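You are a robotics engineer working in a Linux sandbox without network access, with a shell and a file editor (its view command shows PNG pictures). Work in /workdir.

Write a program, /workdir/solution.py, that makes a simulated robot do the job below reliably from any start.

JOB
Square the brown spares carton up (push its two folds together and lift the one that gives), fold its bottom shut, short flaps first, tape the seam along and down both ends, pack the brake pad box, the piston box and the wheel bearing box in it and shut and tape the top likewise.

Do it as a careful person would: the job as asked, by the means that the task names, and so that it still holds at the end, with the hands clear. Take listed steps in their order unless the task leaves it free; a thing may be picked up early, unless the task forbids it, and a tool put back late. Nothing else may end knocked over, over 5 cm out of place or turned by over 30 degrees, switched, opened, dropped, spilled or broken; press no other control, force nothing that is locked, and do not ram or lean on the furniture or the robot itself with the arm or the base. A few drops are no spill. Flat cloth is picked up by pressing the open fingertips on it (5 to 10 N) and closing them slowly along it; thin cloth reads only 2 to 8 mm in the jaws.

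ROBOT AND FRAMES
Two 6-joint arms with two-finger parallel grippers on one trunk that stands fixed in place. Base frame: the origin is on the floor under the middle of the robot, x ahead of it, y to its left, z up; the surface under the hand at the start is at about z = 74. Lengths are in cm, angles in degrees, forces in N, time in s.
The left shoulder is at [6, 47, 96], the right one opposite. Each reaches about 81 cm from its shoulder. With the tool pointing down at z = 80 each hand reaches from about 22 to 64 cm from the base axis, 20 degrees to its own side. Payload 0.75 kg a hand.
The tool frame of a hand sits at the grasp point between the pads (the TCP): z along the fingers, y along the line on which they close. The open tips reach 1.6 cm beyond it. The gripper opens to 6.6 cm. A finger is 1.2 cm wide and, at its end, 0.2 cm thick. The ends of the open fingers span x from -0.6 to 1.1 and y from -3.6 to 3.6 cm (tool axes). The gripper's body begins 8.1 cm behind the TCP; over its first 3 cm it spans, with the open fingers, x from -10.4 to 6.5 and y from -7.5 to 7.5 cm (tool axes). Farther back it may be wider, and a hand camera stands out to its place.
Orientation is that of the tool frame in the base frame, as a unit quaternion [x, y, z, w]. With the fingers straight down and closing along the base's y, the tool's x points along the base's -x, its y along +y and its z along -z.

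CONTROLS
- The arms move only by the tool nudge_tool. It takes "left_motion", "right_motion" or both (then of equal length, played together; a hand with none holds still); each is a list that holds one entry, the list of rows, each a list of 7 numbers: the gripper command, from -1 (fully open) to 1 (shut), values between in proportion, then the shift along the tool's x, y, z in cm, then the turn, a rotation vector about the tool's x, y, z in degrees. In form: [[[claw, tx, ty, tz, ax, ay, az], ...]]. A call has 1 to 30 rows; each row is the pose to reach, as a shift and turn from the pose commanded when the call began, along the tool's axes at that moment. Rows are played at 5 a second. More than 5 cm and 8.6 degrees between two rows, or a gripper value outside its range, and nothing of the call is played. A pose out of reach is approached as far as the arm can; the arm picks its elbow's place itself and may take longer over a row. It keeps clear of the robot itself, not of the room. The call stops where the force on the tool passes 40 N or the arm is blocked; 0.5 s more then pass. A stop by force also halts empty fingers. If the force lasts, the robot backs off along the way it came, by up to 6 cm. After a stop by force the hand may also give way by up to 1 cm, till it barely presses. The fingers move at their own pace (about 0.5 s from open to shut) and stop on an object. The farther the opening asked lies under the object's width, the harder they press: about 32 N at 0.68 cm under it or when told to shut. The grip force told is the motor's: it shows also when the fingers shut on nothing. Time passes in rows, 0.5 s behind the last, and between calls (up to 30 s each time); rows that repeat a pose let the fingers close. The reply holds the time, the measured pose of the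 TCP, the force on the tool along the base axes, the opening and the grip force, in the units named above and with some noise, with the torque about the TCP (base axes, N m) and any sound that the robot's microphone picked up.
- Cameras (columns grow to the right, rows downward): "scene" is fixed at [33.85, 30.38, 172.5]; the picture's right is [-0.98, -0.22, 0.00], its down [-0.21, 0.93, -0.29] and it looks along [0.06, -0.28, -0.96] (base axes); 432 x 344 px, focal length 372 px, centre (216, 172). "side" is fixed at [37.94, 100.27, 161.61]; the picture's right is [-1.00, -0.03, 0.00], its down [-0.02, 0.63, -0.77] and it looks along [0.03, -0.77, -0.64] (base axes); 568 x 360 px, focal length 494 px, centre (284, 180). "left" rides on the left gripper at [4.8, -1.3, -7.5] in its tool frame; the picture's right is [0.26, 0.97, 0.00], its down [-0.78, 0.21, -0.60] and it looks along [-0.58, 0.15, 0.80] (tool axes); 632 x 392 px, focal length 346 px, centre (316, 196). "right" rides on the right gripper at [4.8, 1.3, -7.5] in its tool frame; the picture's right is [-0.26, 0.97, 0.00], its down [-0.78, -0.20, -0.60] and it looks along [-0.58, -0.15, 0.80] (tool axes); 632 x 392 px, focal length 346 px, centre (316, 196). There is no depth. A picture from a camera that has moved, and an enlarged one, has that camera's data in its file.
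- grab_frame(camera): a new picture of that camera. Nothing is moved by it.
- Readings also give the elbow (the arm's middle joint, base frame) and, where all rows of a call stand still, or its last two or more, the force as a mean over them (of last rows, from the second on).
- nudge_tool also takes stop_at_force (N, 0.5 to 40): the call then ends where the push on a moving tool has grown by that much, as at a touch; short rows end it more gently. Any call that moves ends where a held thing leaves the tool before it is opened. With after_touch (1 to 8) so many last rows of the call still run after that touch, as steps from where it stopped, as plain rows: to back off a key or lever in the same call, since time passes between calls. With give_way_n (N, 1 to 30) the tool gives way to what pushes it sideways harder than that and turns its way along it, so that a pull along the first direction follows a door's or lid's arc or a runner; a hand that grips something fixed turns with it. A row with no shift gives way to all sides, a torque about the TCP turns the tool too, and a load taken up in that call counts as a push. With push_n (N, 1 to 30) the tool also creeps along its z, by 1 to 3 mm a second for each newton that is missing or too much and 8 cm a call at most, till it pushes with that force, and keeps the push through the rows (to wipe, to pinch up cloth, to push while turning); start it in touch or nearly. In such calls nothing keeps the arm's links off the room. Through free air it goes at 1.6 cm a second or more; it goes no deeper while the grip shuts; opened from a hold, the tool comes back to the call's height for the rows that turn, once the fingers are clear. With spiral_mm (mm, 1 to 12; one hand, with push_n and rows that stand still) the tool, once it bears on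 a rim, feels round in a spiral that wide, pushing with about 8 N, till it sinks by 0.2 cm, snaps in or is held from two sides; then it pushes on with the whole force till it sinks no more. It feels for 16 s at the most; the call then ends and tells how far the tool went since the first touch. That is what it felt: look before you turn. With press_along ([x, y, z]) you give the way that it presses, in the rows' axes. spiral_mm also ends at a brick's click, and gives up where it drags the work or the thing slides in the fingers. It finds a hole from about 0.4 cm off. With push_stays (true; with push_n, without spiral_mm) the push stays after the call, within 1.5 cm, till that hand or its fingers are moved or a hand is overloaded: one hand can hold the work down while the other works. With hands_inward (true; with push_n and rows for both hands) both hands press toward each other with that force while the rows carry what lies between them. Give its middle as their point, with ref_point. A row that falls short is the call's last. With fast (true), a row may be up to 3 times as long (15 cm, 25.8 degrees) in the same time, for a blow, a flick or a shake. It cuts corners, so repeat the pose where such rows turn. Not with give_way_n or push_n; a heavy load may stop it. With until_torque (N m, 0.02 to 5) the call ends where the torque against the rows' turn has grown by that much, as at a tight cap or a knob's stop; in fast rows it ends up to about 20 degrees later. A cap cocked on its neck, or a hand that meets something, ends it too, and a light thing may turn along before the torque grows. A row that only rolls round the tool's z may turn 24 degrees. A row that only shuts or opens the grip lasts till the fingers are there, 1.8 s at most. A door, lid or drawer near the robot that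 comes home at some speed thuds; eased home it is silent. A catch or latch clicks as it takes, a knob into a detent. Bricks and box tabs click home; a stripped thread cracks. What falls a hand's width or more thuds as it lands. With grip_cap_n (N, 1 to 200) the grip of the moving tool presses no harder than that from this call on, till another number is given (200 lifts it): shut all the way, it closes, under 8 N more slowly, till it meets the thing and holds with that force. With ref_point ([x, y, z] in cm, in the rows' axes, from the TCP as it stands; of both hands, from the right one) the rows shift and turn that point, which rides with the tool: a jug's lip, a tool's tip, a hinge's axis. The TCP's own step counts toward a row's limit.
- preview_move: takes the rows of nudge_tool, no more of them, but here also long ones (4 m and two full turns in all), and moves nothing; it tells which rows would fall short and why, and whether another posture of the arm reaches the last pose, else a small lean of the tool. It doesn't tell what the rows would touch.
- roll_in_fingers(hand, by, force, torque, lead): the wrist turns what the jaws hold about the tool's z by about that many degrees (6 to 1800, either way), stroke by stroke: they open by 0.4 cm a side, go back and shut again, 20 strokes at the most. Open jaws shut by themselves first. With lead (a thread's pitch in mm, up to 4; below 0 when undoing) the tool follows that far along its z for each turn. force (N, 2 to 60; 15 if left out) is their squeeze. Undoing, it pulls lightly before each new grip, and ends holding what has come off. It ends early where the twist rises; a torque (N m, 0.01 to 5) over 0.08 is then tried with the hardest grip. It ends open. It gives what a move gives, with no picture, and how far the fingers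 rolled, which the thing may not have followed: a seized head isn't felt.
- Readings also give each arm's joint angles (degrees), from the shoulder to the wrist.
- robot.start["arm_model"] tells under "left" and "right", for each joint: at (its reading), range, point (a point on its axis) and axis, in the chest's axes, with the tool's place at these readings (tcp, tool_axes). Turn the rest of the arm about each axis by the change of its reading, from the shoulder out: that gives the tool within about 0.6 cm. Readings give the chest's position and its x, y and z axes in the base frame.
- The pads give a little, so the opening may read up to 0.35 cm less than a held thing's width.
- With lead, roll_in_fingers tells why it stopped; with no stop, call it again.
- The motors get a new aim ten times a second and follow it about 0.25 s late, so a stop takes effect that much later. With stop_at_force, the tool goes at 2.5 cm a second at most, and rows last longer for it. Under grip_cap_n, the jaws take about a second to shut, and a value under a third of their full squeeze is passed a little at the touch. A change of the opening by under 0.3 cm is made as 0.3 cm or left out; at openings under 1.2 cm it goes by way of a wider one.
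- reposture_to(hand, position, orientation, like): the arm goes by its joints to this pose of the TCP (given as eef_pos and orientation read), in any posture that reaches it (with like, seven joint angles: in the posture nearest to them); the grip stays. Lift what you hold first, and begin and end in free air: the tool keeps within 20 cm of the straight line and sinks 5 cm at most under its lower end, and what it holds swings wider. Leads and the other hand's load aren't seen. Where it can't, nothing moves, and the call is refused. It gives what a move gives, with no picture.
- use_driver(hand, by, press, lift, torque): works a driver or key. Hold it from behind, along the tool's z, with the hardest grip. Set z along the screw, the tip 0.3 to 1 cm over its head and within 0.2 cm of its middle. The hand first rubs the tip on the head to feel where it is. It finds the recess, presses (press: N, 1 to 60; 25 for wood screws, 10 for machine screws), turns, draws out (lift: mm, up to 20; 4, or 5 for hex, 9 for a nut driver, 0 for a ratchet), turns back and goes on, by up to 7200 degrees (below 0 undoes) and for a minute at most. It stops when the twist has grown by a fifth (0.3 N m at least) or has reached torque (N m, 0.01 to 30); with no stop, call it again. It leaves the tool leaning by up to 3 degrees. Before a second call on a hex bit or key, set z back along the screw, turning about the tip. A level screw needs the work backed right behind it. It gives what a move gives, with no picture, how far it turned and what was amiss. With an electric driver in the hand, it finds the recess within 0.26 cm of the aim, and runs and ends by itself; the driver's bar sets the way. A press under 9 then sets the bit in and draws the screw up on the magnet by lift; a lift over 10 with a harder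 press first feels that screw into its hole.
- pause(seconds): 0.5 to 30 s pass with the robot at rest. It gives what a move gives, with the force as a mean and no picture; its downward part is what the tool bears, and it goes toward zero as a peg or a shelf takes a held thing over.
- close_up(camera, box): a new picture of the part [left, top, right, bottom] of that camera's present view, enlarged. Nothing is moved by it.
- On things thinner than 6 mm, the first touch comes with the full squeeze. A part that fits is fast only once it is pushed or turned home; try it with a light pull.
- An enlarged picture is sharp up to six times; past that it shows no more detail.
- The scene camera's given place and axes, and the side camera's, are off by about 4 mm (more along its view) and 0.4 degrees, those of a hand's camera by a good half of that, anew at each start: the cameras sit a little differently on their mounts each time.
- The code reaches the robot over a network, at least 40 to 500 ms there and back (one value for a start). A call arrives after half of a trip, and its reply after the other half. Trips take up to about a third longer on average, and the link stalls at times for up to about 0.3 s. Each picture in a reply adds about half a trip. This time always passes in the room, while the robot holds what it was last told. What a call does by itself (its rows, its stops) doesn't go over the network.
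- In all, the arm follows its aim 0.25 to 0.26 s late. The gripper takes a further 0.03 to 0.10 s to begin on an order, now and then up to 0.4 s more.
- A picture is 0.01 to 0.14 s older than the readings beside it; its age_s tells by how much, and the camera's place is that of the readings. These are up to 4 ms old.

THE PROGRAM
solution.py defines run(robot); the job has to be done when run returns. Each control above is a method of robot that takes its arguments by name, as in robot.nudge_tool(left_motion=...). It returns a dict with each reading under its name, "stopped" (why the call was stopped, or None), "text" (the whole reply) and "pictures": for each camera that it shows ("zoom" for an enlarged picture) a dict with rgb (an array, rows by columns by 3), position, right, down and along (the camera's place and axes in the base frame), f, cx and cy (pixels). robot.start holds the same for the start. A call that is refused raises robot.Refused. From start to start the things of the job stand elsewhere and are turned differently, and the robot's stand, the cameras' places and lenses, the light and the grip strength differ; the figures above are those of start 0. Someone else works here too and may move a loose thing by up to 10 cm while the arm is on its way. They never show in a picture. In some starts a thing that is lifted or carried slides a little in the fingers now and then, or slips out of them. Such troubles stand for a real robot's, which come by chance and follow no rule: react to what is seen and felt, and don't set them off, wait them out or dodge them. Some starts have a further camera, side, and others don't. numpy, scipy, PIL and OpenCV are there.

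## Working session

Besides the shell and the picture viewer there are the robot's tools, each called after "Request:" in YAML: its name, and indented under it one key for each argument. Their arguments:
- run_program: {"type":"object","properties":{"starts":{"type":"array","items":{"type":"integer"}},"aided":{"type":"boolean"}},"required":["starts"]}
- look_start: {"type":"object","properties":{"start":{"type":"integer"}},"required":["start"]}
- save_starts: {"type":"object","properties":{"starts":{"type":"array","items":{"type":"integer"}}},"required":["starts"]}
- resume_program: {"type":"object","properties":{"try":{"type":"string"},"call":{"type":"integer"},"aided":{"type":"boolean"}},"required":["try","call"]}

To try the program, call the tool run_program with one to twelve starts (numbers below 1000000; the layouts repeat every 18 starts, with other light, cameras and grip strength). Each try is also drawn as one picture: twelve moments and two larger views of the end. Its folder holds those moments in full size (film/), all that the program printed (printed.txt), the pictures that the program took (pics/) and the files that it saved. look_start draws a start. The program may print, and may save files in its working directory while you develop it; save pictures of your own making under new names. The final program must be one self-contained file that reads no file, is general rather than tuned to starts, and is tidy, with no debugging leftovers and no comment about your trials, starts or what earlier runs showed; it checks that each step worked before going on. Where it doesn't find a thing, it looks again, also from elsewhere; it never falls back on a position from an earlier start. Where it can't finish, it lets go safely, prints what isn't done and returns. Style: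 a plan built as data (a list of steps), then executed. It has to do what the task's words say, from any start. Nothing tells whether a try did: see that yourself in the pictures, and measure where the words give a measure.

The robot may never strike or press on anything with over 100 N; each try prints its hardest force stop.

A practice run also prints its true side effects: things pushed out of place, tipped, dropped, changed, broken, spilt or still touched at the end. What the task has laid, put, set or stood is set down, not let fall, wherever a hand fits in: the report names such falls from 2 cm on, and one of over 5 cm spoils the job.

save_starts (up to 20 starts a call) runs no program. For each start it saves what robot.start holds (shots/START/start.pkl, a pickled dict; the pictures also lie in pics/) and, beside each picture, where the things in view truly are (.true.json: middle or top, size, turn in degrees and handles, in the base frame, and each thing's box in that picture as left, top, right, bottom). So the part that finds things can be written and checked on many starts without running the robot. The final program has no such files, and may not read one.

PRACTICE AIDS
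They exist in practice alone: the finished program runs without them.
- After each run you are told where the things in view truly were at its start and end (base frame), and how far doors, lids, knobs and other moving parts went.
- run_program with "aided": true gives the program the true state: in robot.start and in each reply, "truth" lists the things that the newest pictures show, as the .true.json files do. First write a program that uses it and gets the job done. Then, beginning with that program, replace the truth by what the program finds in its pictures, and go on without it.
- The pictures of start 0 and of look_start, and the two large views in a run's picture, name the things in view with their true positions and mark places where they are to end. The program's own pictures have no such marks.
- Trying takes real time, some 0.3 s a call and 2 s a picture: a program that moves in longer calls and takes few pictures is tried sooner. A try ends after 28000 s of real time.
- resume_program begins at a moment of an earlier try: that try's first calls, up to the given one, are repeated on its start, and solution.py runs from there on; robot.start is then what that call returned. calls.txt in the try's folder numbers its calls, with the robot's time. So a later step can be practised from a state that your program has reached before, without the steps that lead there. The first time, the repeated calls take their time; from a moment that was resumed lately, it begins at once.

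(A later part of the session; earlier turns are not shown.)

```bash
cd /workdir; cat src/g_things.py src/h_find.py src/i_poses.py src/y_plan.py src/z_run.py
```

```text
# --------------------------------------------------------------------------- the things of the job
CARTON, GUN, BRAKE, PISTON, BEARING = 'carton', 'tape gun', 'brake pad box', 'piston box', 'wheel bearing box'
BOXES = {BRAKE: ('red', (9, 5, 3)), PISTON: ('blue', (7.5, 5.4, 5.2)), BEARING: ('yellow', (8, 4.6, 2.8))}
LYING, BOTTOM_UP, UPRIGHT = 'lying', 'bottom up', 'upright'
MIDDLES = {BOTTOM_UP: 12.55, UPRIGHT: 5.35}         # height of the middle of the standing carton's walls
FLAT, SQUARE = 2, 68                                # the angle between the walls: of the flat carton, and the least that will do
CREASED, PRESSED = 28, 51                           # to where a flap springs back, from creasing and from lying flat

# The gun lies on its side plate. Its axes run from the handle to the roller, to the side of the roll, and up.
GUN_MASS, GUN_MIDDLE, ROLLER = 0.4, vec(11, 1.5, 2.9), vec(23.75, -3.55, 2.9)
HANDLE = [CORNERS * (6.5, 1, 1.6) + (0.5, 0, 2.9), CORNERS * (0.75, 1, 0.85) + (6.25, 0, 1.15)]
PLATE = vec(*[(u, v, w) for u, v in ((5.5, -1.3), (5.5, 4), (20, 4), (22, -2.7)) for w in (0, 0.3)])
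ROLL = [vec(*[(u, v, w) for u, v in outline for w in (0.5, 5.3)]) for outline in
        ([(13 + 5 * cos(a), 2.95 + 5 * sin(a)) for a in range(0, 360, 15)], [(16.6, 6.4), (23, -4.2)])]

# The carton's stance, the angle between its walls, and the angles by which its upper flaps are folded in.
Form = namedtuple('Form', 'stance wall shorts front back', defaults=(90, 0, 0, 0))


class Thing:
    """Something of the job, as it was last seen. Its form is what may differ about its shape, a list of convex hulls."""
    directions = range(-180, 180, 20)

    def __init__(self, name, colours, form):
        self.name, self.colours, self.form, self.spot = name, colours, form, None
        self.fresh = False                  # whether it was left alone since it was seen

    @property
    def shape(self):
        return self.shape_of(self.form)


class Carton(Thing):
    directions = range(-160, -10, 20)

    @staticmethod
    @lru_cache(None)
    def shape_of(form):
        slant = 7.5 * vec(cos(form.wall), sin(form.wall), 0)
        folds = [-10.5 * X - slant, 10.5 * X - slant, 10.5 * X + slant, -10.5 * X + slant]
        walls, flaps = [], []
        for k, (angle, half) in enumerate(((form.front, 5.05), (form.shorts, 4.7), (form.back, 5.05), (form.shorts, 4.7))):
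            start, end = folds[k], folds[(k + 1) % 4]
            along = unit(end - start)
            out, foot = cross(along, Z), 5.35 if form.stance == UPRIGHT else half + 7.5
            walls.append(vec(*[fold + up * Z + face * out for fold in (start, end) for up in (-foot, half) for face in (0, 0.35)]))
            flap, normal = Z * cos(angle) - out * sin(angle), Z * sin(angle) + out * cos(angle)
            flaps.append(vec(*[edge + 0.17 * out + half * Z + reach * flap + face * normal
                               for edge in (start + 0.1 * along, end - 0.1 * along) for reach in (0, 7.5) for face in (-0.17, 0.17)]))
        if form.stance == LYING:
            return [hull[:, [0, 2, 1]] + (0.35 + slant[1]) * Z for hull in walls + flaps]
        return [hull + MIDDLES[form.stance] * Z for hull in [np.vstack(walls), *flaps]]

    @staticmethod
    def variants(form):
        if form.stance == LYING:
            return [form._replace(wall=wall) for wall in (FLAT, 7, 13, 22, 32, 44, 56, 68, 80, 90)]
        changes = [dict.fromkeys(flaps, angle) for flaps in (['front'], ['back'], ['front', 'back']) for angle in (0, CREASED, PRESSED)]
        changes += [{'shorts': angle} for angle in (0, PRESSED, 85)]
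        changes += [{'wall': wall} for wall in (45, 60, 72, 82, 90, 100) if form.stance == BOTTOM_UP and not form.shorts]
        return [form._replace(**change) for change in changes]


class Gun(Thing):
    balls = vec(*[(u, 0, 2.9, 1.9) for u in (-4.5, -1.5, 1.5, 4.5)], (8, 0, 1.4, 2.6), (17, -1, 1.4, 2.6), (20, -2, 1.4, 2.2),
                *[(13 + 2.6 * cos(a), 2.95 + 2.6 * sin(a), 2.9, 3.2) for a in range(0, 360, 60)],
                *[(23, -3, w, 1.7) for w in (1.3, 2.9, 4.5)])

    def shape_of(self, form):
        return HANDLE + ROLL

    def variants(self, form):
        return []


class Box(Thing):
    """Its form is its length, width and height as it stands: on its bottom, its side or its end."""
    directions = range(0, 180, 30)

    @property
    def balls(self):
        length, width, height = self.form
        return vec(*[(u * length, 0, height / 2, math.hypot(width, height) / 2) for u in (-0.3, 0, 0.3)])

    def shape_of(self, form):
        return [(CORNERS + Z) * form / 2]

    def variants(self, form):
        length, width, height = BOXES[self.name][1]
        return [(length, width, height), (width, height, length)] + [(length, height, width)] * (width - height > 0.5)


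class Hold(namedtuple('Hold', 'thing origin axes')):
    """How a thing sits in the fingers: its own origin and axes in the tool's."""

    def points(self, own):
        return self.origin + own @ self.axes.T

    def moved(self, x, z, swing):
        return Hold(self.thing, vec(x, 0, z) + about_y(swing) @ self.origin, about_y(swing) @ self.axes)

    @property
    def pivot(self):
        """The angle by which the thing hangs from the fingers."""
        return heading((-self.axes[0, 0], self.axes[2, 0]))

    @cached_property
    def balls(self):
        return np.c_[self.points(self.thing.balls[:, :3]), self.thing.balls[:, 3]]


def blocks_round(spot, hulls):
    return [Block(spot.at(*(hull.max(0) + hull.min(0)) / 2), spot.axes, np.ptp(hull, axis=0) / 2) for hull in hulls]

# --------------------------------------------------------------------------- finding things
# Places on the table to look at, in two rounds.
SURVEY = ([('right', 44, -52), ('left', 42, -2), ('left', 50, 16), ('left', 42, 34), ('right', 42, -16)],
          [('right', 56, -32), ('right', 34, -64), ('left', 32, 14), ('left', 56, 36), ('right', 54, 0)])
CLEARLY = 700                               # pixels by which another form has to fit better
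GRID = np.stack([*np.mgrid[10:80, -70:75], np.full((70, 145), LEVEL)], axis=-1)


class Watcher(Looker):
    """Finds the things of the job by fitting their shapes to pictures of the hand cameras."""

    def __init__(self, robot):
        super().__init__(robot)
        self.carton, self.gun = Carton(CARTON, ['card'], Form(LYING, FLAT)), Gun(GUN, ['red', 'tape'], LYING)
        boxes = [Box(name, [colour], size) for name, (colour, size) in BOXES.items()]
        self.things = {thing.name: thing for thing in (self.carton, self.gun, *boxes)}
        self.bare = np.zeros(GRID.shape[:2], bool)

    def put(self, thing, spot, form=None):
        thing.spot, thing.form = spot, form or thing.form
        self.blocks[thing.name] = blocks_round(spot, thing.shape)

    def scores(self, thing, views, expected=(), colours=None):
        """How each pixel speaks for the thing. What may hide it does not speak against it, and what may
        share its colour speaks for it only where it is expected."""
        others = [hull for name in self.things if name != thing.name for hull in hulls_of(self.blocks.get(name, []), 0.3)]
        scores = []
        for view in views:
            depth = ((np.vstack(expected) - view.place) @ view.axes[:, 2]).mean() if expected else np.inf
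            before = cover(view, [hull for hull in others if ((hull - view.place) @ view.axes[:, 2]).min() < depth])
            score = likeness(view, colours or thing.colours)
            score[(score < 0) & (view.hidden | before > 0) | (view.hidden > 0) & (view.tints[2] < 0.28)] = 0
            score[(score > 0) & (view.hidden | view.backdrop | cover(view, others) > cv2.dilate(cover(view, expected), PLAY))] = 0
            scores.append(filled(score) if thing.name in BOXES else score)
        return scores

    def match(self, thing, views):
        """Fits a thing where it was, and then wherever its colour shows. Tells whether it was found."""
        scores = self.scores(thing, views)

        def masks(form, x, y, direction):
            return [cover(view, spot_at(x, y, direction, LEVEL).holds(thing.shape_of(form))) for view in views]

        def guesses():
            if thing.spot:
                yield *thing.spot.middle[:2], heading(thing.spot.along)
            middle = LEVEL + np.vstack(thing.shape)[:, 2].mean()
            yield from sorted(((*view.on_level(patch[None], middle)[0, :2], direction) for view, score in zip(views, scores)
                               for patch in patches(score) for direction in thing.directions),
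                              key=lambda guess: -merit(scores, masks(thing.form, *guess)))[:4]

        for guess in guesses():
            form, best, fits = None, thing.form, {thing.form: Fit(scores, partial(masks, thing.form), guess, (1, 1, 4))}
            while best != form:
                form, values = best, fits[best].values
                others = sorted(set(thing.variants(form)) - set(fits), key=lambda other: -merit(scores, masks(other, *values)))
                fits.update({other: Fit(scores, partial(masks, other), values, (0.5, 0.5, 2)) for other in others[:3]})
                best = max(fits, key=lambda other: fits[other].best + CLEARLY * (other == form))
            if self.convinces(thing, form, fits):
                self.put(thing, spot_at(*fits[form].values, LEVEL), form)
                thing.fresh = True
                return True
        return False

    def convinces(self, thing, form, fits):
        return fits[form].misfit < 0.12 and fits[form].firmness((0.6, 0.6, 4)) > 10

    def survey(self, things=None):
        """Looks the table over till the things are found."""
        missing, views = list(things or self.things.values()), []
        for places in SURVEY:
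            for hand, x, y in places:
                views += self.views_over(hand, vec(x, y, LEVEL))
            missing = [thing for thing in missing if not self.match(thing, views)]
            self.map_table(views)
            if not missing:
                self.blocks.pop('unknown', None)
                return views
        raise Trouble(f'the {missing[0].name} was not found')

    def locate(self, thing, more=()):
        """Looks at a thing from above, and elsewhere if it is not there. Returns the views."""
        hands = HANDS if thing is self.carton else ['left' if thing.spot.middle[1] > 0 else 'right']
        for swing, height in ((0, 40), (-35, 46)):
            target = thing.spot.at(*np.vstack(thing.shape).mean(0))
            views = [view for hand in hands for view in self.views_over(hand, target, height, 15, swing * SIDES[hand])]
            if views and self.match(thing, [*views, *more]):
                return [*views, *more]
        return self.survey([thing])

    def rule_out(self, views, **angles):
        """Tells whether the views speak against these angles of the carton's flaps."""
        carton, scores = self.carton, self.scores(self.carton, views)
        seen, other = (merit(scores, [cover(view, carton.spot.holds(carton.shape_of(form))) for view in views])
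                       for form in (carton.form, carton.form._replace(**angles)))
        return seen - other > 120

    def see(self, thing):
        if not thing.fresh:
            self.locate(thing)

    def confirm(self, thing, *hands):
        """Checks, from where the hands stand, that a thing has not been moved."""
        views = [self.snap(hand) for hand in hands]
        scores = self.scores(thing, views, thing.spot.holds(thing.shape))

        def counts(form):
            wrong = seen = 0
            for view, score in zip(views, scores):
                inside = cover(view, thing.spot.holds(thing.shape_of(form)))
                wrong += (score[cv2.erode(inside, PLAY) > 0] < -0.5).sum() + (score[cv2.dilate(inside, PLAY) == 0] > 0.5).sum()
                seen += (np.abs(score[inside > 0]) > 0.5).sum()
            return wrong, seen

        thing.fresh = False
        self.judge(thing, *min(map(counts, [thing.form] + thing.variants(thing.form) * (thing is self.carton))))

    def judge(self, thing, wrong, seen):
        if wrong > 0.08 * seen + 100:
            raise Trouble(f'the {thing.name} is not where it was seen')

    def see_hold(self, hand):
        """Finds how the held thing sits now: it may have slid and swung between the pads."""
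        arm, view = self.arms[hand], self.snap(hand)
        hold, (p, R) = arm.hold, view.tool
        if self.width(hand) < 1:
            raise Trouble(f'the {hold.thing.name} has slipped from the fingers')

        def placed(hulls, x=0, z=0, swing=0, give=0):
            return [p + hold.moved(x, z, swing).points(hull) @ (R @ turn(X, give)).T for hull in hulls]

        def whole(*values):
            return [cover(view, placed(hold.thing.shape, *values))]

        def handle_and_roll(*values):
            plate, handle, roll = (cover(view, placed(hulls, *values)) for hulls in ([PLATE], HANDLE, ROLL))
            return [np.uint8(handle > plate), np.uint8(roll > plate | handle)]

        if hold.thing is self.gun:
            red = np.minimum(likeness(view, ['red']), np.clip((view.tints[2] - 0.2) * 20, -1, 1))
            red[len(red) * 2 // 3:] = 0     # the butt of the handle lies in the hand's shadow
            scores, masks = [red, *self.scores(self.gun, [view], placed(ROLL), ['tape'])], handle_and_roll
        else:
            scores, masks = self.scores(hold.thing, [view], placed(hold.thing.shape)), whole
        fit = max((Fit(scores, masks, (0, 0, swing, 0), (0.3, 0.3, 3, 1)) for swing in (0, -9, 9)), key=lambda fit: fit.best)
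        self.last_fit = fit
        if fit.misfit > 0.2:
            raise Trouble(f'the {hold.thing.name} could not be made out in the fingers')
        arm.hold = hold.moved(*fit.values[:3])
        return fit.values[:3]

    def map_table(self, views):
        """Notes where the table top shows, or has a thing of the job on it."""
        for view in views:
            _, strength, light = view.tints
            plain = (strength < 0.06) & (light > 0.8) & (view.hidden == 0) & (view.backdrop == 0)
            plain = np.uint8(plain) | cover(view, [hull for name in self.things for hull in hulls_of(self.blocks.get(name, []), 1)])
            self.bare |= cv2.remap(plain, np.float32(view.pixels(GRID)), None, cv2.INTER_NEAREST) > 0

    def table_round(self, points):
        """How far the table is known to reach beyond all of these points."""
        patch = cv2.connectedComponents(cv2.morphologyEx(np.uint8(self.bare), cv2.MORPH_CLOSE, np.ones((3, 3))))[1]
        table = np.pad(np.uint8(patch == np.bincount(patch[patch > 0]).argmax()), 1)
        cells = np.clip(np.rint(points - GRID[0, 0])[:, :2].astype(int) + 1, 0, np.array(table.shape) - 1)
        return cv2.distanceTransform(table, cv2.DIST_L2, 5)[tuple(cells.T)].min()

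# --------------------------------------------------------------------------- poses of the hands at the work
LEAD = vec(0, 0, 1.7)                       # the front corner of leaning fingertips
PAD = vec(0.8, 0, 1.7)                      # where leaning fingertips bear on something level
GRIP, NOSE = vec(1.6, 0, 2.9), vec(24.75, 0, 0)     # where the fingers take the gun, and the edge on which it tilts
PIVOT = 108                                 # the gun's angle in the fingers at work


def on_flat(point, spot, lift=0, force=None):
    """The open fingertips on the flat carton, upright so that they do not slip."""
    return Way(spot.at(*point, 1 + lift), leaning(spot.across, 0), OPEN, force, TIP)


def at_folds(front, wall, push=0, gap=0, lift=0):
    """Shut fingertips in the two folds of the lying carton, whose walls stand at that angle to its lower long wall."""
    lean, under = np.interp(wall, [20, 90], [24, 40]), np.interp(wall, [FLAT, 12, 60, 90], [-0.1, -0.35, -0.35, 0])
    return {'left': Way(front.at(-10.6 - 0.2 * sin(wall) - gap, 0, sin(lean) - 0.2 + lift), leaning(front.along, lean),
                        SHUT, push * front.along - min(push, 1.5) * Z, LEAD),
            'right': Way(front.at(10.6 + 15 * cos(wall) + gap, 0, 15 * sin(wall) + under + lift), leaning(-front.along, 30),
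                         SHUT, -push * front.along, LEAD)}


def past_square(hinge, angle, push=3.5):
    """The left fingertips lift the long wall about its hinge while the right ones pin the short wall upright."""
    wall = hinge.along * cos(angle) - Z * sin(angle)
    return {'left': Way(hinge.at(up=0.45) - 21.3 * wall, leaning(hinge.along, 54), SHUT, push * wall, LEAD),
            'right': Way(hinge.at(up=15.15), leaning(-hinge.along, 30), SHUT, -9 * Z, LEAD)}


def between_hands(spot, height, roll=0, gap=0, push=0, lean=86):
    """Both hands with spread fingertips on the carton's short walls, rolled about its length."""
    return {hand: Way(spot.at(-side * (10.9 + gap), 0, height), turn(-spot.along, roll) @ leaning(side * spot.along, lean),
                      claw_for(3.3), side * push * spot.along, TIP) for hand, side in SIDES.items()}


def on_short_flaps(body, flap, angle, reach, lift=0, push=0, roll=0, gap=6.6, wall=90):
    """The open hands on the short flaps: with both fingertips (flap 0), or astride a long flap (-1 front, 1 back).
    The tips meet a steep flap end on, where they do not slip."""
    ways = {}
    for hand, side in SIDES.items():
        inward = about_z(wall - 90) @ body.along * side
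        normal, outward = Z * sin(angle) - inward * cos(angle), inward * sin(angle) + Z * cos(angle)
        R = leaning(inward, np.clip(96 - angle, 55, 88))
        outer = flap * np.sign(R[:, 1] @ body.across)
        ways[hand] = Way(body.at(-side * 10.67, flap * 2.48, 4.7) + reach * outward + (0.3 + lift) * normal,
                         R @ about_z(outer * roll), claw_for(gap), -push * normal, vec(0.6, -outer * (gap / 2 + 0.1), 1.7))
    return ways


def on_long_flap(body, flap, along, reach, angle, lift=0, push=0):
    """A point on the outside of a long flap, and a push there."""
    inward = -flap * body.across
    normal, outward = Z * sin(angle) - inward * cos(angle), inward * sin(angle) + Z * cos(angle)
    return body.at(along, flap * 7.68, 5.05) + reach * outward + (0.25 + lift) * normal, -push * normal


def holding(body, along=0.3, across=1.3, lift=0, push=15):
    """The shut left fingers, camera up, lying across the seam from the front."""
    skew, lean = (np.interp(across, [-6.2, -1], ends) for ends in ([32, 18], [42, 63]))
    R = leaning(body.along * sin(skew) + body.across * cos(skew), lean) @ about_z(180)
    return Way(body.at(along, across, 5.3 + lift), R, SHUT, -push * Z, LEAD)


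def on_gun(spot, grip, tilt, lean, lift=0):
    """The hand at that point of the gun while the gun stands on its nose, tilted up by that angle."""
    return Way(spot.at(*NOSE + about_y(tilt) @ (grip - NOSE) + lift * Z), leaning(spot.along, lean))


def with_roller(hold, body, along, up, slant, push=(0, 0), across=0):
    """The gun's roller at a place measured from the seam's middle, the handle ahead by the slant.
    Allows for the give of the grip, and of the wrist, which sets the roller aside."""
    force = push[0] * body.along + push[1] * Z
    u, v = -Z * cos(slant) - body.along * sin(slant), Z * sin(slant) - body.along * cos(slant)
    R = np.column_stack([u, v, cross(u, v)]) @ hold.axes.T
    roller, middle = hold.points(ROLLER), hold.points(GUN_MIDDLE)
    moment = (cross(R @ roller, -force) + cross(R @ middle, -9.81 * GUN_MASS * Z)) @ cross(u, v) / 100
    give = turn(hold.axes[:, 2], np.sign(moment) * np.interp(abs(moment), [0, 0.5, 0.9, 1.3, 2.5], [0, 1.8, 5.5, 7, 8]))
    across += np.interp(along, [-11, -8, 12], [0.85, 0.15, 0.35]) + np.interp(push[0], [-5, 0], [-0.4, 0])
    return Way(body.at(along, across, 5.25 + up), R @ give.T, SHUT, force, give @ roller)


def on_box(spot, lean, ahead, height, tilt=0):
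    """Ways to a box along the open fingers, and up with it. A tilt to the side reaches farther."""
    R, p = turn(spot.along, tilt) @ leaning(spot.along, lean), spot.at(ahead, 0, height + 2 * abs(sin(tilt)))
    return [Way(p - 7 * R[:, 2], R, OPEN), Way(p, R), Way(p + 6 * Z, R)]

# --------------------------------------------------------------------------- the plan
Step = namedtuple('Step', 'words action')
PLAN = [Step('calibrate the arms', Job.calibrate),
        Step('find the things', Job.survey),
        Step('square the carton up', Job.square),
        Step('stand it bottom up', Job.stand_up),
        Step('fold its bottom shut', Job.fold),
        Step('tape its bottom', Job.tape),
        Step('turn it over', Job.turn_over),
        *[Step(f'pack the {name}', partial(Job.pack, name=name)) for name in BOXES],
        Step('fold its top shut', Job.fold),
        Step('tape its top', Job.tape),
        Step('take the hands away', Job.withdraw)]
TRIES = 4


def carry_out(job, step):
    """Tells whether the step worked; after a trouble the hands let go safely and try anew."""
    for _ in range(TRIES):
        try:
            step.action(job)
            return True
        except (Trouble, job.robot.Refused) as trouble:
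            print(f'Trouble at "{step.words}": {trouble}')
            with suppress(Trouble, job.robot.Refused):
                job.recover()
    return False


def run(robot):
    job = Job(robot)
    for number, step in enumerate(PLAN):
        if not carry_out(job, step):
            with suppress(Trouble, robot.Refused):
                job.withdraw()
            print('Not done:', '; '.join(step.words for step in PLAN[number:]))
            return
    print('The job is done.')
```

```bash
cd /workdir; cat dev/dev6.py; cat dev/mk.sh; cat dev/sum.py; cat dev/across.py; cat dev/calls.py
```

```text
# ---------------------------------------------------------------- dev helpers
import pickle, os, sys, time, traceback
from PIL import Image
np.set_printoptions(precision=2, suppress=True, linewidth=160)
_LOG = open('log.txt', 'w'); _VIEWS = open('views2.pkl', 'wb'); _print = print
def print(*a): _LOG.write(' '.join(str(x) for x in a) + '\n'); _LOG.flush()
def fm(v, n=1): return '(' + ' '.join(f'{x:.{n}f}' for x in np.ravel(v)).replace('-0 ', '0 ') + ')'
FROM = None; MARKS = True; UNTIL = 99; KEEP = True
class Dev(Job):
    def __init__(s, robot):
        s.truth = {}; s.hist = {}; s.mem = {}; s.nview = 0; s.tag = ''; s.vlog = []; s.stepno = 0
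        if FROM: robot.start['pictures'] = pickle.load(open('/workdir/shots/0/start.pkl', 'rb'))['pictures']
        super().__init__(robot)
        if FROM:
            t = robot.start['clock']; import glob; hist = min((pickle.load(open(f, 'rb')) for f in glob.glob(f'/workdir/runs/{FROM}*/state.pkl')), key=lambda h: min([abs(x - t) + sum(np.abs(a.read - s.arms[n].read).sum() for n, a in pickle.loads(h[x])['arms'].items()) for x in h if abs(x - t) < 3] + [1e9]))
            k = min(hist, key=lambda x: abs(x - t)); tr = s.truth; fresh = s.things; s.__dict__.update(pickle.loads(hist[k])); s.truth.update(tr)
            for n, th in s.things.items():
                th.__class__ = type(fresh[n]); th.colours = fresh[n].colours
                if n == CARTON and isinstance(th.form.wall, str): th.form = Form(th.form.stance, 90, *{'open': (0, 0, 0), 'front in': (85, 28, 0), 'folded': (85, 28, 28), 'pressed': (85, 51, 51), 'shut': (85, 90, 90)}[th.form.wall])
            s.hist = {a: v for a, v in hist.items() if a <= k}; print('resumed', t, k); s.take(robot.start)
    def note(s, r):
        for t in r.get('truth', []) or []: s.truth[t['name'].replace('brown spares carton', 'C').replace('red tape', 'tape')] = dict(t, seen=getattr(s,'reply',r)['clock'])
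        ex = [f'{k}={r[k]}' for k in r if 'cx and cy' not in k and not k.startswith(('stops so', 'left_', 'right_', 'chest', 'left joints', 'right joints')) and k not in ('stopped', 'text', 'clock', 'truth', 'pictures', 'arm_model', 'taken')]
        if r.get('stopped'): ex = [e[:90] for e in ex] + [h[0] + fm(r[h + '_contact_force'], 0) + fm(r[h + '_moment']) + fm(r[h + '_joint angles'], 0) + fm(r[h + '_eef_pos']) for h in HANDS]
        if ex: print('   >>', r.get('clock'), ex)
    def take(s, r):
        s.note(r); return super().take(r)
    def save(s):
        s.hist[s.reply['clock']] = pickle.dumps({k: v for k, v in s.__dict__.items() if k not in ('robot', 'reply', 'hist', 'vlog', 'last_fit')})
    def dump(s):
        pickle.dump(s.hist, open('state.pkl', 'wb'))
        if KEEP: pickle.dump(dict(bare=s.bare), _VIEWS); _VIEWS.flush()
    def snap(s, hand):
        robot = s.robot
        class Tap:
            def grab_frame(_, **k): r = robot.grab_frame(**k); s.note(r); return r
        s.robot = Tap()
        try: v = super().snap(hand)
        finally: s.robot = robot
        f = sys._getframe(1); names = []
        while f and len(names) < 6: names.append(f.f_code.co_name); f = f.f_back
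        s.tag = next((n for n in names if n in ('calibrate', 'survey', 'locate', 'confirm', 'see_hold', 'end_views')), '')
        s.nview += 1
        if KEEP and s.tag != 'calibrate': pickle.dump(dict(n=s.nview, tag=s.tag, t=s.reply['clock'], view=v, truth=dict(s.truth), blocks=dict(s.blocks), hold=s.arms[hand].hold, things={n: (t.spot, t.form) for n, t in s.things.items()}), _VIEWS); _VIEWS.flush()
        if s.tag != 'calibrate': Image.fromarray(v.rgb).save(f'v{s.nview:03d}{s.tag[:4]}{hand[0]}.jpg', quality=85)
        return v
    def pic(s, cam, name=None, box=None):
        r = s.robot.grab_frame(camera=cam) if box is None else s.robot.close_up(camera=cam, box=[int(b) for b in box]); s.note(r)
        p = r['pictures'][cam if box is None else 'zoom']
        if name: Image.fromarray(p['rgb']).save(name + '.png')
        return p
    def zoom(s, cam, Xp, half, name=None):
        p = s.mem.get(cam)
        if p is None: p = s.mem[cam] = {k: (v.shape if k == 'rgb' else v) for k, v in s.pic(cam).items()}
        d = np.asarray(Xp) - p['position']; z = d @ p['along']; u = p['cx'] + p['f'] * (d @ p['right']) / z; v = p['cy'] + p['f'] * (d @ p['down']) / z
        H, W = p['rgb'][:2]; r = half * p['f'] / z; rw = r * W / H
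        try: return s.pic(cam, name, [max(0, u - rw), max(0, v - r), min(W, u + rw), min(H, v + r)])
        except s.robot.Refused: return s.pic(cam, name)
    def true_pose(s, name):
        T = s.truth
        if name == CARTON:
            if 'C' in T and 'C back wall' in T: return (vec(*T['C']['centre']) + T['C back wall']['centre']) / 2, T['C']['yaw']
        elif name in T: return vec(*(T[name]['handles'][0] if name == GUN else T[name]['centre'])), T[name]['yaw']
    def flaps(s):
        T = s.truth; o = 'W' + fm([T['C ' + k]['now'] for k in ('left wall', 'right wall') if 'C ' + k in T][:1], 0)
        for e in ('bottom', 'top'): o += ' ' + e[0] + fm([T.get(f'C {k} {e} flap', {'now': np.nan})['now'] for k in ('left', 'right', 'front', 'back')], 0)
        return o if 'C' in T else ''
    def convinces(s, thing, form, fits):
        ok = super().convinces(thing, form, fits); f = fits[form]; tp = s.true_pose(thing.name)
        e = '' if tp is None else 'err' + fm([*(f.values[:2] - tp[0][:2]), wrap(f.values[2] - tp[1], 180)], 2)
        rest = sorted((g.best - f.best, k) for k, g in fits.items() if k != form)[-1:]
        print(f"  [{s.reply['clock']:.0f}] v{s.nview} {'ok ' if ok else 'NO '}{thing.name[:6]} {fm(form[1:], 0) if thing.name == CARTON else '' if form == thing.form else form} {fm(f.values)} {e} mis {f.misfit:.3f} firm {f.firmness((.6, .6, 4)):.0f}",
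              *[f'next {fm(k[1:], 0)} {d:.0f} {s.flaps()}' for d, k in rest if thing.name == CARTON])
        return ok
    def judge(s, thing, wrong, seen):
        tp = s.true_pose(thing.name); e = '' if tp is None else 'err' + fm([*(thing.spot.middle - tp[0])[:2], wrap(heading(thing.spot.along) - tp[1], 180)], 2)
        print(f"  [{s.reply['clock']:.0f}] v{s.nview} confirm {thing.name[:6]} {wrong}/{seen} {e}"); super().judge(thing, wrong, seen)
    def see_hold(s, hand):
        try: return super().see_hold(hand)
        finally:
            a = s.arms[hand]; f = s.__dict__.get('last_fit'); p, R = a.pose; n = a.hold.thing.name; o = ''
            if n in s.truth:
                t = s.truth[n]; own = vec(0, 0, 2.9) if n == GUN else vec(0, 0, a.hold.thing.form[2] / 2); tp = s.true_pose(n)[0]
                o = 'err' + fm(a.hold.points(own) - R.T @ (tp - p))
                if n == GUN: d = R.T @ (vec(*t['centre']) - tp); o += f' piv {a.hold.pivot:.1f} true {heading((-d[0], d[2])):.1f}'
            if f: print(f"  [{s.reply['clock']:.0f}] v{s.nview} hold {n[:6]} {fm(f.values)} mis {f.misfit:.3f} w {s.width(hand)} {o}")
    def locate(s, thing, more=()):
        v = super().locate(thing, more)
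        if not any(a.hold or a.force.any() for a in s.arms.values()): s.save()
        return v
    def rule_out(s, views, **angles):
        c = s.carton; sc = s.scores(c, views)
        a, b = (merit(sc, [cover(v, c.spot.holds(c.shape_of(f))) for v in views]) for f in (c.form, c.form._replace(**angles)))
        print('  rule out', angles, round(a - b)); return super().rule_out(views, **angles)
    def shut_flaps(s): super().shut_flaps(); s.pic('scene'); s.state('shut', 'l')
    def tape_shows(s):
        r = super().tape_shows(); print('  tape', r, fm([min(s.last_shares[a:b] or [0]) for a, b in ((0, 11), (11, 14), (14, 17))], 2)); return r
    def state(s, tag='', hands=''):
        o = f'  [{s.reply["clock"]:.1f}] {tag} '; tp = s.true_pose(CARTON)
        if tp: o += f"C{fm(tp[0])} y{tp[1]:.0f} " + s.flaps()
        for h in hands:
            h = {'l': 'left', 'r': 'right'}[h]; a = s.arms[h]; p, R = a.pose_of(a.aim); m = a.point(a.at)
            o += f" |{h[0]} e{fm(m - p - R @ a.at)} F{fm(s.reply.get(h + '_mean force', s.reply[h + '_contact_force']), 0)}"
        print(o.replace('-0)', '0)'))
    def mark(s, tag):
        a = s.arms['right']; r = a.point(a.at); o = ''
        if MARKS:
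            s.n = getattr(s, 'n', 0) + 1; s.zoom('scene', r if a.hold else s.carton.spot.at(up=6), 16 if a.hold else 20, f'm{s.n:02d}{tag}')
            if GUN in s.truth and a.hold:
                t = s.truth[GUN]; H = vec(*t['handles'][0]); d = unit(t['centre'] - H); w = unit(cross(d, a.pose[1][:, 1])); u = turn(w, -10.25) @ d
                c, y = s.true_pose(CARTON); b = spot_at(*c[:2], -90 + wrap(y + 90, 180), c[2] + 5.25)
                o = 'roller' + fm((H + 23.75 * u - 3.55 * cross(w, u) - b.middle) @ b.axes) + ' slant %.0f' % math.degrees(math.atan2(-u @ b.along, -u[2]))
        s.state(tag + ' ' + o, 'lr')
def main(b):
    while b.stepno < min(len(PLAN), UNTIL):
        step = PLAN[b.stepno]; b.save(); print(f"== {b.stepno} [{b.reply['clock']:.1f}] {step.words}")
        if not carry_out(b, step): print('GAVE UP'); break
        b.stepno += 1
    b.save(); _print('reached step', b.stepno, 'of', len(PLAN))
def run(robot):
    import types; m = types.ModuleType(__name__); m.__dict__.update(globals()); sys.modules[__name__] = m
    b = Dev(robot); t = time.time()
    try: main(b)
    except Trouble as e: print('TROUBLE', e, traceback.format_exc()[-500:])
    except Exception as e: print('CRASH', traceback.format_exc()[-1500:])
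    print('real', round(time.time() - t), 'clock', b.reply['clock']); b.dump()
#!/bin/bash
# mk.sh [python lines...] : dev build
cd /workdir; cat src/[a-y]_*.py dev/dev6.py > solution.py; for a in "$@"; do if [ -f "$a" ]; then cat "$a"; else echo "$a"; fi >> solution.py; done; python3 -m py_compile solution.py && echo ok
import sys,glob,re,os
runs=sorted(glob.glob('/workdir/runs/*'),key=lambda r:int(os.path.basename(r).split('_')[0]))
sel=[r for r in runs if any(os.path.basename(r).startswith(a) for a in sys.argv[1:])] if len(sys.argv[1])>2 else runs[-int(sys.argv[1]):]
for r in sel:
    if not os.path.exists(r+'/log.txt'): print(os.path.basename(r),open(r+'/printed.txt').read()[-600:]); continue
    L=open(r+'/log.txt').read().split('\n'); o=[]; step=''; across=[]; mis=0; conf=0
    for i,l in enumerate(L):
        if l.startswith('=='): step=l.split(']')[0][3:]+']'
        if l.startswith('Trouble'): o.append(f'   {step} {l.split(": ",1)[1][:70]} <- {L[i-1].strip()[:95]}')
        if l.startswith(('GAVE','CRASH','TROUBLE')): o.append('   '+(l if l[0]=='G' else '\n'.join(L[i:])[-500:]))
        if re.search('thud|crack|heard=[^rs]',l): o.append(l[:120])
        m=re.search(r'(stick|top|over) roller\((\S+) (\S+) (\S+)\)',l)
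        if m: across.append(m[3])
        m=re.search(r' ok .* mis (\S+)',l)
        if m: mis=max(mis,float(m[1]))
        m=re.search(r'confirm .{6} (\d+)/(\d+)',l)
        if m and not L[i+1].startswith('Trouble'): conf=max(conf,int(m[1])/(0.05*int(m[2])+100))
    print(os.path.basename(r),step,L[-2],'| across',' '.join(across),f'| mis {mis} conf {conf:.2f}'); 
    if o: print('\n'.join(o))
import re,sys,glob,collections,numpy as np
D=collections.defaultdict(list)
for f in sorted(sum((glob.glob(f'/workdir/runs/{r}*/log.txt') for r in sys.argv[1:]),[])):
    row={}
    for l in open(f):
        m=re.search(r'\] (\w+) roller\((\S+) (\S+) (\S+)\) slant (\S+) C\((\S+) (\S+) (\S+)\)',l)
        if m:
            k=m[1]; st='B' if float(m[8])>83 else 'T'; D[st,k].append(float(m[3]))
for (st,k),v in sorted(D.items(),key=lambda x:x[0][0]):
    if len(v)>2: print(st,k.ljust(7),f'n {len(v)} mean {np.mean(v):.2f} sd {np.std(v):.2f} min {min(v)} max {max(v)}')
import sys,re
R='/workdir/runs/'+sys.argv[1]; C=[(int(l.split()[0]),float(l.split()[1]),l.split()[3]) for l in open(R+'/calls.txt') if l[0].isdigit()]
for l in open(R+'/log.txt'):
    m=re.match(r'== (\d+) \[([\d.]+)\] (.*)',l)
    if m: t=float(m[2]); print('\n'+m[1],m[3][:14],'call',[n for n,c,k in C if abs(c-t)<0.06][:1],end='; ')
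    m=re.match(r'  \[(\d+)\] v(\d+) ok (\w+)',l)
    if m and len(sys.argv)>2: t=float(m[1]); print(m[3][:4],m[1],[n for n,c,k in C if abs(c-t)<0.9 and k=='grab_frame'][-1:],end=' ')
print()
```

```bash
cd /workdir; cat src/d_cal.py src/e_fit.py src/f_look.py
```

```text
# --------------------------------------------------------------------------- pictures and calibration
DOUBT = np.tile(vec(*[2.0] * 6, *[0.25] * 3, *[0.2] * 3, *[0.15] * 3), 2)   # of joint offsets, camera mount and shoulder


class View:
    """A picture of a hand camera. Where it was taken from follows the arm's calibration."""

    def __init__(self, arm, picture):
        p, R = arm.pose_of(arm.read)
        self.arm, self.read, self.rgb = arm, arm.read, picture['rgb']
        self.on_hand = (R.T @ (picture['position'] + arm.shift - p),
                        R.T @ np.column_stack([picture['right'], picture['down'], picture['along']]))
        self.focal, self.centre = picture['f'], vec(picture['cx'], picture['cy']) - 0.5
        self.locate()

    def locate(self):
        self.tool = p, R = self.arm.pose_of(self.read + self.arm.offset)
        self.place = p + R @ (self.on_hand[0] + self.arm.mount[3:])
        self.axes = R @ turn_by(self.arm.mount[:3]) @ self.on_hand[1]

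    def pixels(self, points):
        seen = (points - self.place) @ self.axes
        return self.centre + self.focal * seen[..., :2] / np.maximum(seen[..., 2:], 1)

    def sights(self, pixels):
        """Unit directions of pixels, in the camera's axes."""
        rays = np.c_[(pixels - self.centre) / self.focal, np.ones(len(pixels))]
        return rays / np.linalg.norm(rays, axis=1, keepdims=True)

    def on_level(self, pixels, z):
        rays = self.sights(pixels) @ self.axes.T
        return self.place + rays * (z - self.place[2]) / np.minimum(rays[:, 2:], -1e-3)

    @cached_property
    def tints(self):
        """Hue, strength of colour and lightness of each pixel, against the grey of the table."""
        def parts(rgb):
            red, green, blue = np.moveaxis(rgb, -1, 0)
            total = red + green + blue + 1e-3
            warm, lime = (red - blue) / total, (2 * green - red - blue) / total / 3 ** 0.5
            return np.degrees(np.arctan2(lime, warm)), np.hypot(warm, lime), rgb.max(-1)

        rgb = cv2.GaussianBlur(np.float32(self.rgb), (0, 0), 0.7)
        grey = rgb[(parts(rgb)[1] < 0.07) & (rgb.min(-1) > 105)]
        return parts(rgb / (np.median(grey, axis=0) if len(grey) > 3000 else np.float32(170)))

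    @cached_property
    def features(self):
        grey = cv2.cvtColor(self.rgb, cv2.COLOR_RGB2GRAY)
        dark = cv2.morphologyEx((grey < 60).astype(np.uint8), cv2.MORPH_OPEN, np.ones((9, 9)))
        sift = cv2.SIFT_create(1500, contrastThreshold=0.02, enable_precise_upscale=True)
        spots, marks = sift.detectAndCompute(grey, 1 - cv2.dilate(dark, np.ones((15, 15))))
        if marks is None:
            return np.zeros((0, 2)), np.zeros((0, 128), np.float32)
        return np.array([spot.pt for spot in spots]), np.sqrt(marks / marks.sum(1, keepdims=True))


def common_features(a, b):
    """Pairs of features that two views share on one flat thing."""
    (here, these), (there, those) = a.features, b.features
    if min(len(here), len(there)) < 20:
        return []
    gap = 2 - 2 * these @ those.T
    best, second = np.partition(gap, 1, axis=1)[:, :2].T
    mine = np.flatnonzero((best < 0.75 * second) & (gap.argmin(0)[gap.argmin(1)] == np.arange(len(here))))
    yours = gap.argmin(1)[mine]
    if len(mine) < 20:
        return []
    fits = cv2.findHomography(here[mine], there[yours], cv2.USAC_MAGSAC, 1.5)[1].ravel() > 0
    return list(zip(mine[fits], yours[fits])) if fits.sum() >= 18 else []


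class Bundle:
    """Points that several views share, and the calibration under which all lines of sight meet in them."""

    def __init__(self, views):
        self.views = views
        spots, _, twin = np.unique(np.vstack([np.c_[[k] * len(view.features[0]), view.features[0]] for k, view in enumerate(views)]),
                                   axis=0, return_index=True, return_inverse=True)
        first = np.cumsum([0] + [len(view.features[0]) for view in views])
        links = np.array([(first[i] + m, first[j] + n) for i in range(len(views)) for j in range(i)
                          for m, n in common_features(views[i], views[j])], int).reshape(-1, 2)
        graph = coo_matrix((np.ones(len(links)), twin.ravel()[links].T), (len(spots),) * 2)
        point = connected_components(graph, directed=False)[1]
        kept = np.bincount(point)[point] > 1
        self.point, self.view = np.unique(point[kept], return_inverse=True)[1], spots[kept, 0].astype(int)
        self.sight = np.vstack([view.sights(spots[kept][self.view == k, 1:]) for k, view in enumerate(views)])
        self.trust, self.distance = np.ones(kept.sum()), np.full(kept.sum(), 50.0)
        self.gather = coo_matrix((self.trust, (self.point, np.arange(kept.sum()))), (kept.sum() and self.point.max() + 1, kept.sum())).tocsr()

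    def misses(self):
        """The angles, in degrees, by which the lines of sight miss their points."""
        for view in self.views:
            view.locate()
        place = np.array([view.place for view in self.views])[self.view]
        ray = np.einsum('nij,nj->ni', np.array([view.axes for view in self.views])[self.view], self.sight)
        square = (np.eye(3) - ray[:, :, None] * ray[:, None]) * (self.trust / self.distance ** 2)[:, None, None]
        normal = (self.gather @ square.reshape(-1, 9)).reshape(-1, 3, 3) + 1e-12 * np.eye(3)
        self.points = np.linalg.solve(normal, (self.gather @ np.einsum('nij,nj->ni', square, place))[..., None])[..., 0]
        way = self.points[self.point] - place
        self.reach = np.linalg.norm(way, axis=1)
        return np.degrees(np.cross(ray, way) / self.reach[:, None])

    def adjust(self, arms):
        """Finds the arms' calibration. Returns the usual miss in degrees."""
        def misses(values):
            for arm, own in zip(arms, values.reshape(2, -1)):
                arm.offset, arm.mount, arm.shift = own[:6], own[6:12], own[12:]
            return self.misses()

        values = np.concatenate([np.r_[arm.offset, arm.mount, arm.shift] for arm in arms])
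        for scale in (4, 3, 2, 1, 0.6, 0.4, 0.25, 0.15, 0.1, 0.1, 0.1, 0.1):
            miss = np.linalg.norm(misses(values), axis=1)
            self.trust, self.distance = 1 / (1 + (miss / scale) ** 2), np.clip(self.reach, 20, 300)
            weight = np.sqrt(self.trust)[:, None] / (3 * scale)
            now = (misses(values) * weight).ravel()
            slope = np.array([((misses(values + step) * weight).ravel() - now) / 1e-3 for step in 1e-3 * np.eye(len(values))])
            values = values - np.linalg.solve(slope @ slope.T + np.diag(DOUBT ** -2), slope @ now + values / DOUBT ** 2)
        return np.median(np.linalg.norm(misses(values), axis=1))

# --------------------------------------------------------------------------- fitting shapes to pictures
# Hue, its tolerance, and the least strength of colour with which a pixel counts.
COLOURS = {'card': (3, 11, 0.07), 'tape': (1, 10, 0.2), 'red': (-26, 13, 0.06), 'yellow': (21, 8, 0.1), 'blue': (186, 22, 0.07)}
PLAY = cv2.getStructuringElement(cv2.MORPH_ELLIPSE, (35, 35))   # how far an outline may be off, in pixels


def cover(view, hulls):
    """The pixels that the convex hulls cover."""
    mask = np.zeros(view.rgb.shape[:2], np.uint8)
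    for hull in hulls:
        points = np.clip(view.pixels(hull), -2000, 2000)
        cv2.fillConvexPoly(mask, cv2.convexHull(np.int32(np.round(16 * points))), 1, shift=4)
    return mask


def likeness(view, colours):
    """For each pixel from 1, has one of the colours, over 0, cannot tell, to -1, has not."""
    hue, strength, light = view.tints
    score = np.full(hue.shape, -1, np.float32)
    for colour in colours:
        middle, spread, least = COLOURS[colour]
        fits = np.abs(wrap(hue - middle)) < spread + 0.3 / (strength + 0.01)
        level = np.maximum(least, 0.45 * cv2.dilate(np.float32(strength * fits * (light > 0.2)), np.ones((5, 5))))
        score = np.maximum(score, np.where(fits, np.clip((strength / level - 1) * 2.5, -1, 1), -1))
    return np.float32(score * np.clip((light - 0.1) / 0.1, 0, 1))


def filled(score):
    """The scores with each patch of colour filled out to its convex outline, over print and labels."""
    joined = cv2.morphologyEx(np.uint8(score > 0.5), cv2.MORPH_OPEN, np.ones((2, 2)))
    for outline in cv2.findContours(cv2.dilate(joined, np.ones((3, 3))), cv2.RETR_EXTERNAL, cv2.CHAIN_APPROX_SIMPLE)[0]:
        inside = cv2.fillConvexPoly(np.zeros_like(joined), cv2.convexHull(outline), 1)
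        score[cv2.erode(inside, np.ones((5, 5))) > 0] = 1
    return score


def patches(score):
    """The middles of the largest patches of a colour."""
    _, _, stats, middles = cv2.connectedComponentsWithStats(np.uint8(score > 0.5))
    return [middles[k] for k in 1 + np.argsort(-stats[1:, cv2.CC_STAT_AREA])[:3] if stats[k, cv2.CC_STAT_AREA] > 200]


def merit(scores, masks):
    return sum(cv2.sumElems(cv2.copyTo(score, mask))[0] for score, mask in zip(scores, masks))


class Fit:
    """The values with which the masks of a shape, one for each picture of scores, cover its colour best."""

    def __init__(self, scores, masks, guess, steps):
        self.scores, self.masks, self.values = scores, masks, vec(*guess)
        for size in (4, 1, 0.3):
            simplex = self.values + size * np.vstack([np.zeros(len(steps)), np.diag(steps)])
            self.values = minimize(lambda values: -self.merit(values), self.values, method='Nelder-Mead',
                                   options={'initial_simplex': simplex, 'xatol': 0.1 * size, 'fatol': 1e9, 'maxfev': 250}).x
        self.best = self.merit(self.values)

    def merit(self, values):
        return merit(self.scores, self.masks(*values))

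    @cached_property
    def misfit(self):
        """The share of the pixels near the outline that speak against it."""
        wrong = told = 1.0
        for score, mask in zip(self.scores, self.masks(*self.values)):
            inside = cv2.morphologyEx(mask, cv2.MORPH_CLOSE, np.ones((5, 5)))
            near, far = (cv2.morphologyEx(inside, cv2.MORPH_GRADIENT, np.ones((n, n))) > 0 for n in (5, 17))
            agreed = (score * (2.0 * inside - 1))[far & ~near]
            wrong, told = wrong - agreed[agreed < 0].sum(), told + np.abs(agreed).sum()
        return wrong / told

    def firmness(self, changes):
        """The least number of pixels that speak against changing any one value by that much."""
        return min(self.best - self.merit(self.values + way * change) for change in np.diag(changes) for way in (-1, 1))

# --------------------------------------------------------------------------- looking
LEVEL = 74.0                                # the table top
FINGER_HULLS = vec([(x, y, z) for z, xs, ys in ((1.8, (-0.1, 1.2), (-0.1, 0.4)), (-4.6, (-2.9, 2.6), (0.3, 2.3))) for x in xs for y in ys],
                   [(x, y, z) for z in (-4.4, -6.6) for x in (-2.9, 2.55) for y in (-0.2, 3)])
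# Camera places, for the left hand, and turns about the line of sight from which the arms are calibrated.
SIGHTINGS = ([(26, 14, 112, 0), (36, 26, 104, 35), (36, 12, 122, -30)],
             [(20, 12, 97, 100), (42, 14, 110, -110), (24, 32, 120, 150), (28, 20, 104, -150)],
             [(30, 10, 104, -70), (22, 24, 108, 70), (40, 22, 118, 130), (28, 12, 120, -140)])


def board_through(points, dice):
    """The block round the leaning board on which most of the points lie."""
    points, best = points[(points[:, 2] > LEVEL + 2) & (np.linalg.norm(points - (60, 0, LEVEL), axis=1) < 70)], []
    for a, b, c in points[dice.integers(len(points), size=(400, 3))]:
        normal = cross(b - a, c - a)
        if 0.2 < abs(normal[2]) / (np.linalg.norm(normal) + 1e-9) < 0.8:
            best = max(best, points[np.abs((points - a) @ unit(normal)) < 0.5], key=len)
    if len(best) < 40:
        raise Trouble('the leaflet was not seen')
    best = best[np.linalg.norm(best - np.median(best, axis=0), axis=1) < 25]
    axes = frame(np.linalg.svd(best - best.mean(0), full_matrices=False)[2][2], y=Z)
    low, high = (best @ axes).min(0), (best @ axes).max(0)
    return Block(axes @ (low + high) / 2, axes, (high - low) / 2 * (1, 1, 0) + (3, 3, 0.4))


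class Looker(Mover):
    """Takes pictures with the hand cameras, and calibrates the arms by them."""

    def __init__(self, robot):
        super().__init__(robot)
        self.lens = {hand: View(arm, robot.start['pictures'][hand]).on_hand for hand, arm in self.arms.items()}
        self.blocks['unknown'] = [Block(vec(50, 0, 77), np.eye(3), vec(32, 90, 6))]
        self.blocks['leaflet'] = [Block(vec(78, 0, 88), turn(Y, 25), vec(16, 90, 20))]

    def snap(self, hand):
        """A picture, with masks for what the robot hides and for what lies behind the work."""
        view = View(self.arms[hand], self.robot.grab_frame(camera=hand)['pictures'][hand])
        p, R = view.tool
        fingers = FINGER_HULLS + self.width(hand) / 2 * Y
        other = self.arms[OTHER[hand]]
        balls = [(middle, radius) for middle, radius in zip(*balls_of(other, other.joints, other.claw))
                 if (middle - view.place) @ view.axes[:, 2] > radius]
        view.hidden = cover(view, [p + hull * (1, side, 1) @ R.T for hull in fingers for side in (1, -1)]
                            + [middle + CORNERS * (radius, radius, 0) @ view.axes.T for middle, radius in balls])
        rows, columns = np.indices(view.hidden.shape)
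        ground = view.on_level(np.c_[columns.ravel(), rows.ravel()], LEVEL).reshape(*rows.shape, 3)
        view.backdrop = cover(view, hulls_of(self.blocks['leaflet'])) | (np.abs(ground[..., :2] - (45, 0)) > (35, 85)).any(-1)
        return view

    def viewpoint(self, hand, place, target, spin=0):
        """The camera at that place, with the target in the part of the picture that the fingers leave free."""
        sight = unit(target - place)
        down = turn(sight, spin) @ (unit((target - self.arms[hand].shoulder) * (1, 1, 0)) + Z)
        at, axes = self.lens[hand]
        return Way(place, frame(sight, y=down) @ (axes @ turn(X, 12)).T, OPEN, at=at)

    def views_from(self, hand, viewpoints):
        """A picture from the first of the viewpoints that the hand, if idle, can get to, as a list of one or none."""
        for way in [] if self.arms[hand].hold or self.arms[hand].force.any() else viewpoints:
            with suppress(NoRoom):
                goal = self.posture_for(hand, [way], room=10)
                if self.gauge(hand, claw=OPEN)(goal) > 2.5:
                    self.travel(hand, goal, OPEN)
                    self.glide(hand, goal)
                    return [self.snap(hand)]
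        return []

    def views_over(self, hand, target, height=42, back=13, swing=0):
        """A picture from above the target, from the side of the hand's shoulder."""
        toward = about_z(swing) @ unit((self.arms[hand].shoulder - target) * (1, 1, 0))
        return self.views_from(hand, (self.viewpoint(hand, target + (back + more) * toward + (height - less) * Z, target, spin)
                                      for more, less in ((0, 0), (6, 2), (12, 4), (20, 6), (-6, 0), (28, 8))
                                      for spin in (0, 50, -50, 180)))

    def calibrate(self):
        """Finds the errors of both arms' readings from many pictures of the leaflet, and where that stands."""
        for hand, arm in self.arms.items():
            for lift in (4, 8, 2):
                with suppress(self.robot.Refused):
                    self.swing(hand, arm.aim - vec(0, lift, 0, 0, 0, 0))
                    break
        target, views = vec(70, -10, 86), []
        for sightings in SIGHTINGS:
            for hand, side in SIDES.items():
                for x, y, z, spin in sightings:
                    views += self.views_from(hand, (self.viewpoint(hand, vec(x - out, (y + out) * side, z), target, spin + more)
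                                                    for out in (0, 4, 8) for more in (0, 25, -25)))
            bundle = Bundle(views)
            commanded = [arm.aim - arm.offset for arm in self.arms.values()]
            miss = bundle.adjust(list(self.arms.values()))
            for arm, q in zip(self.arms.values(), commanded):
                arm.aim = q + arm.offset
            target = np.median(bundle.points, axis=0)
            useful = [view.arm.name for view, count in zip(views, np.bincount(bundle.view)) if count > 60]
            if miss < 0.15 and min(map(useful.count, HANDS)) >= 6:
                self.blocks['leaflet'] = [board_through(bundle.points, self.dice)]
                return
        raise Trouble('the arms could not be calibrated')
```

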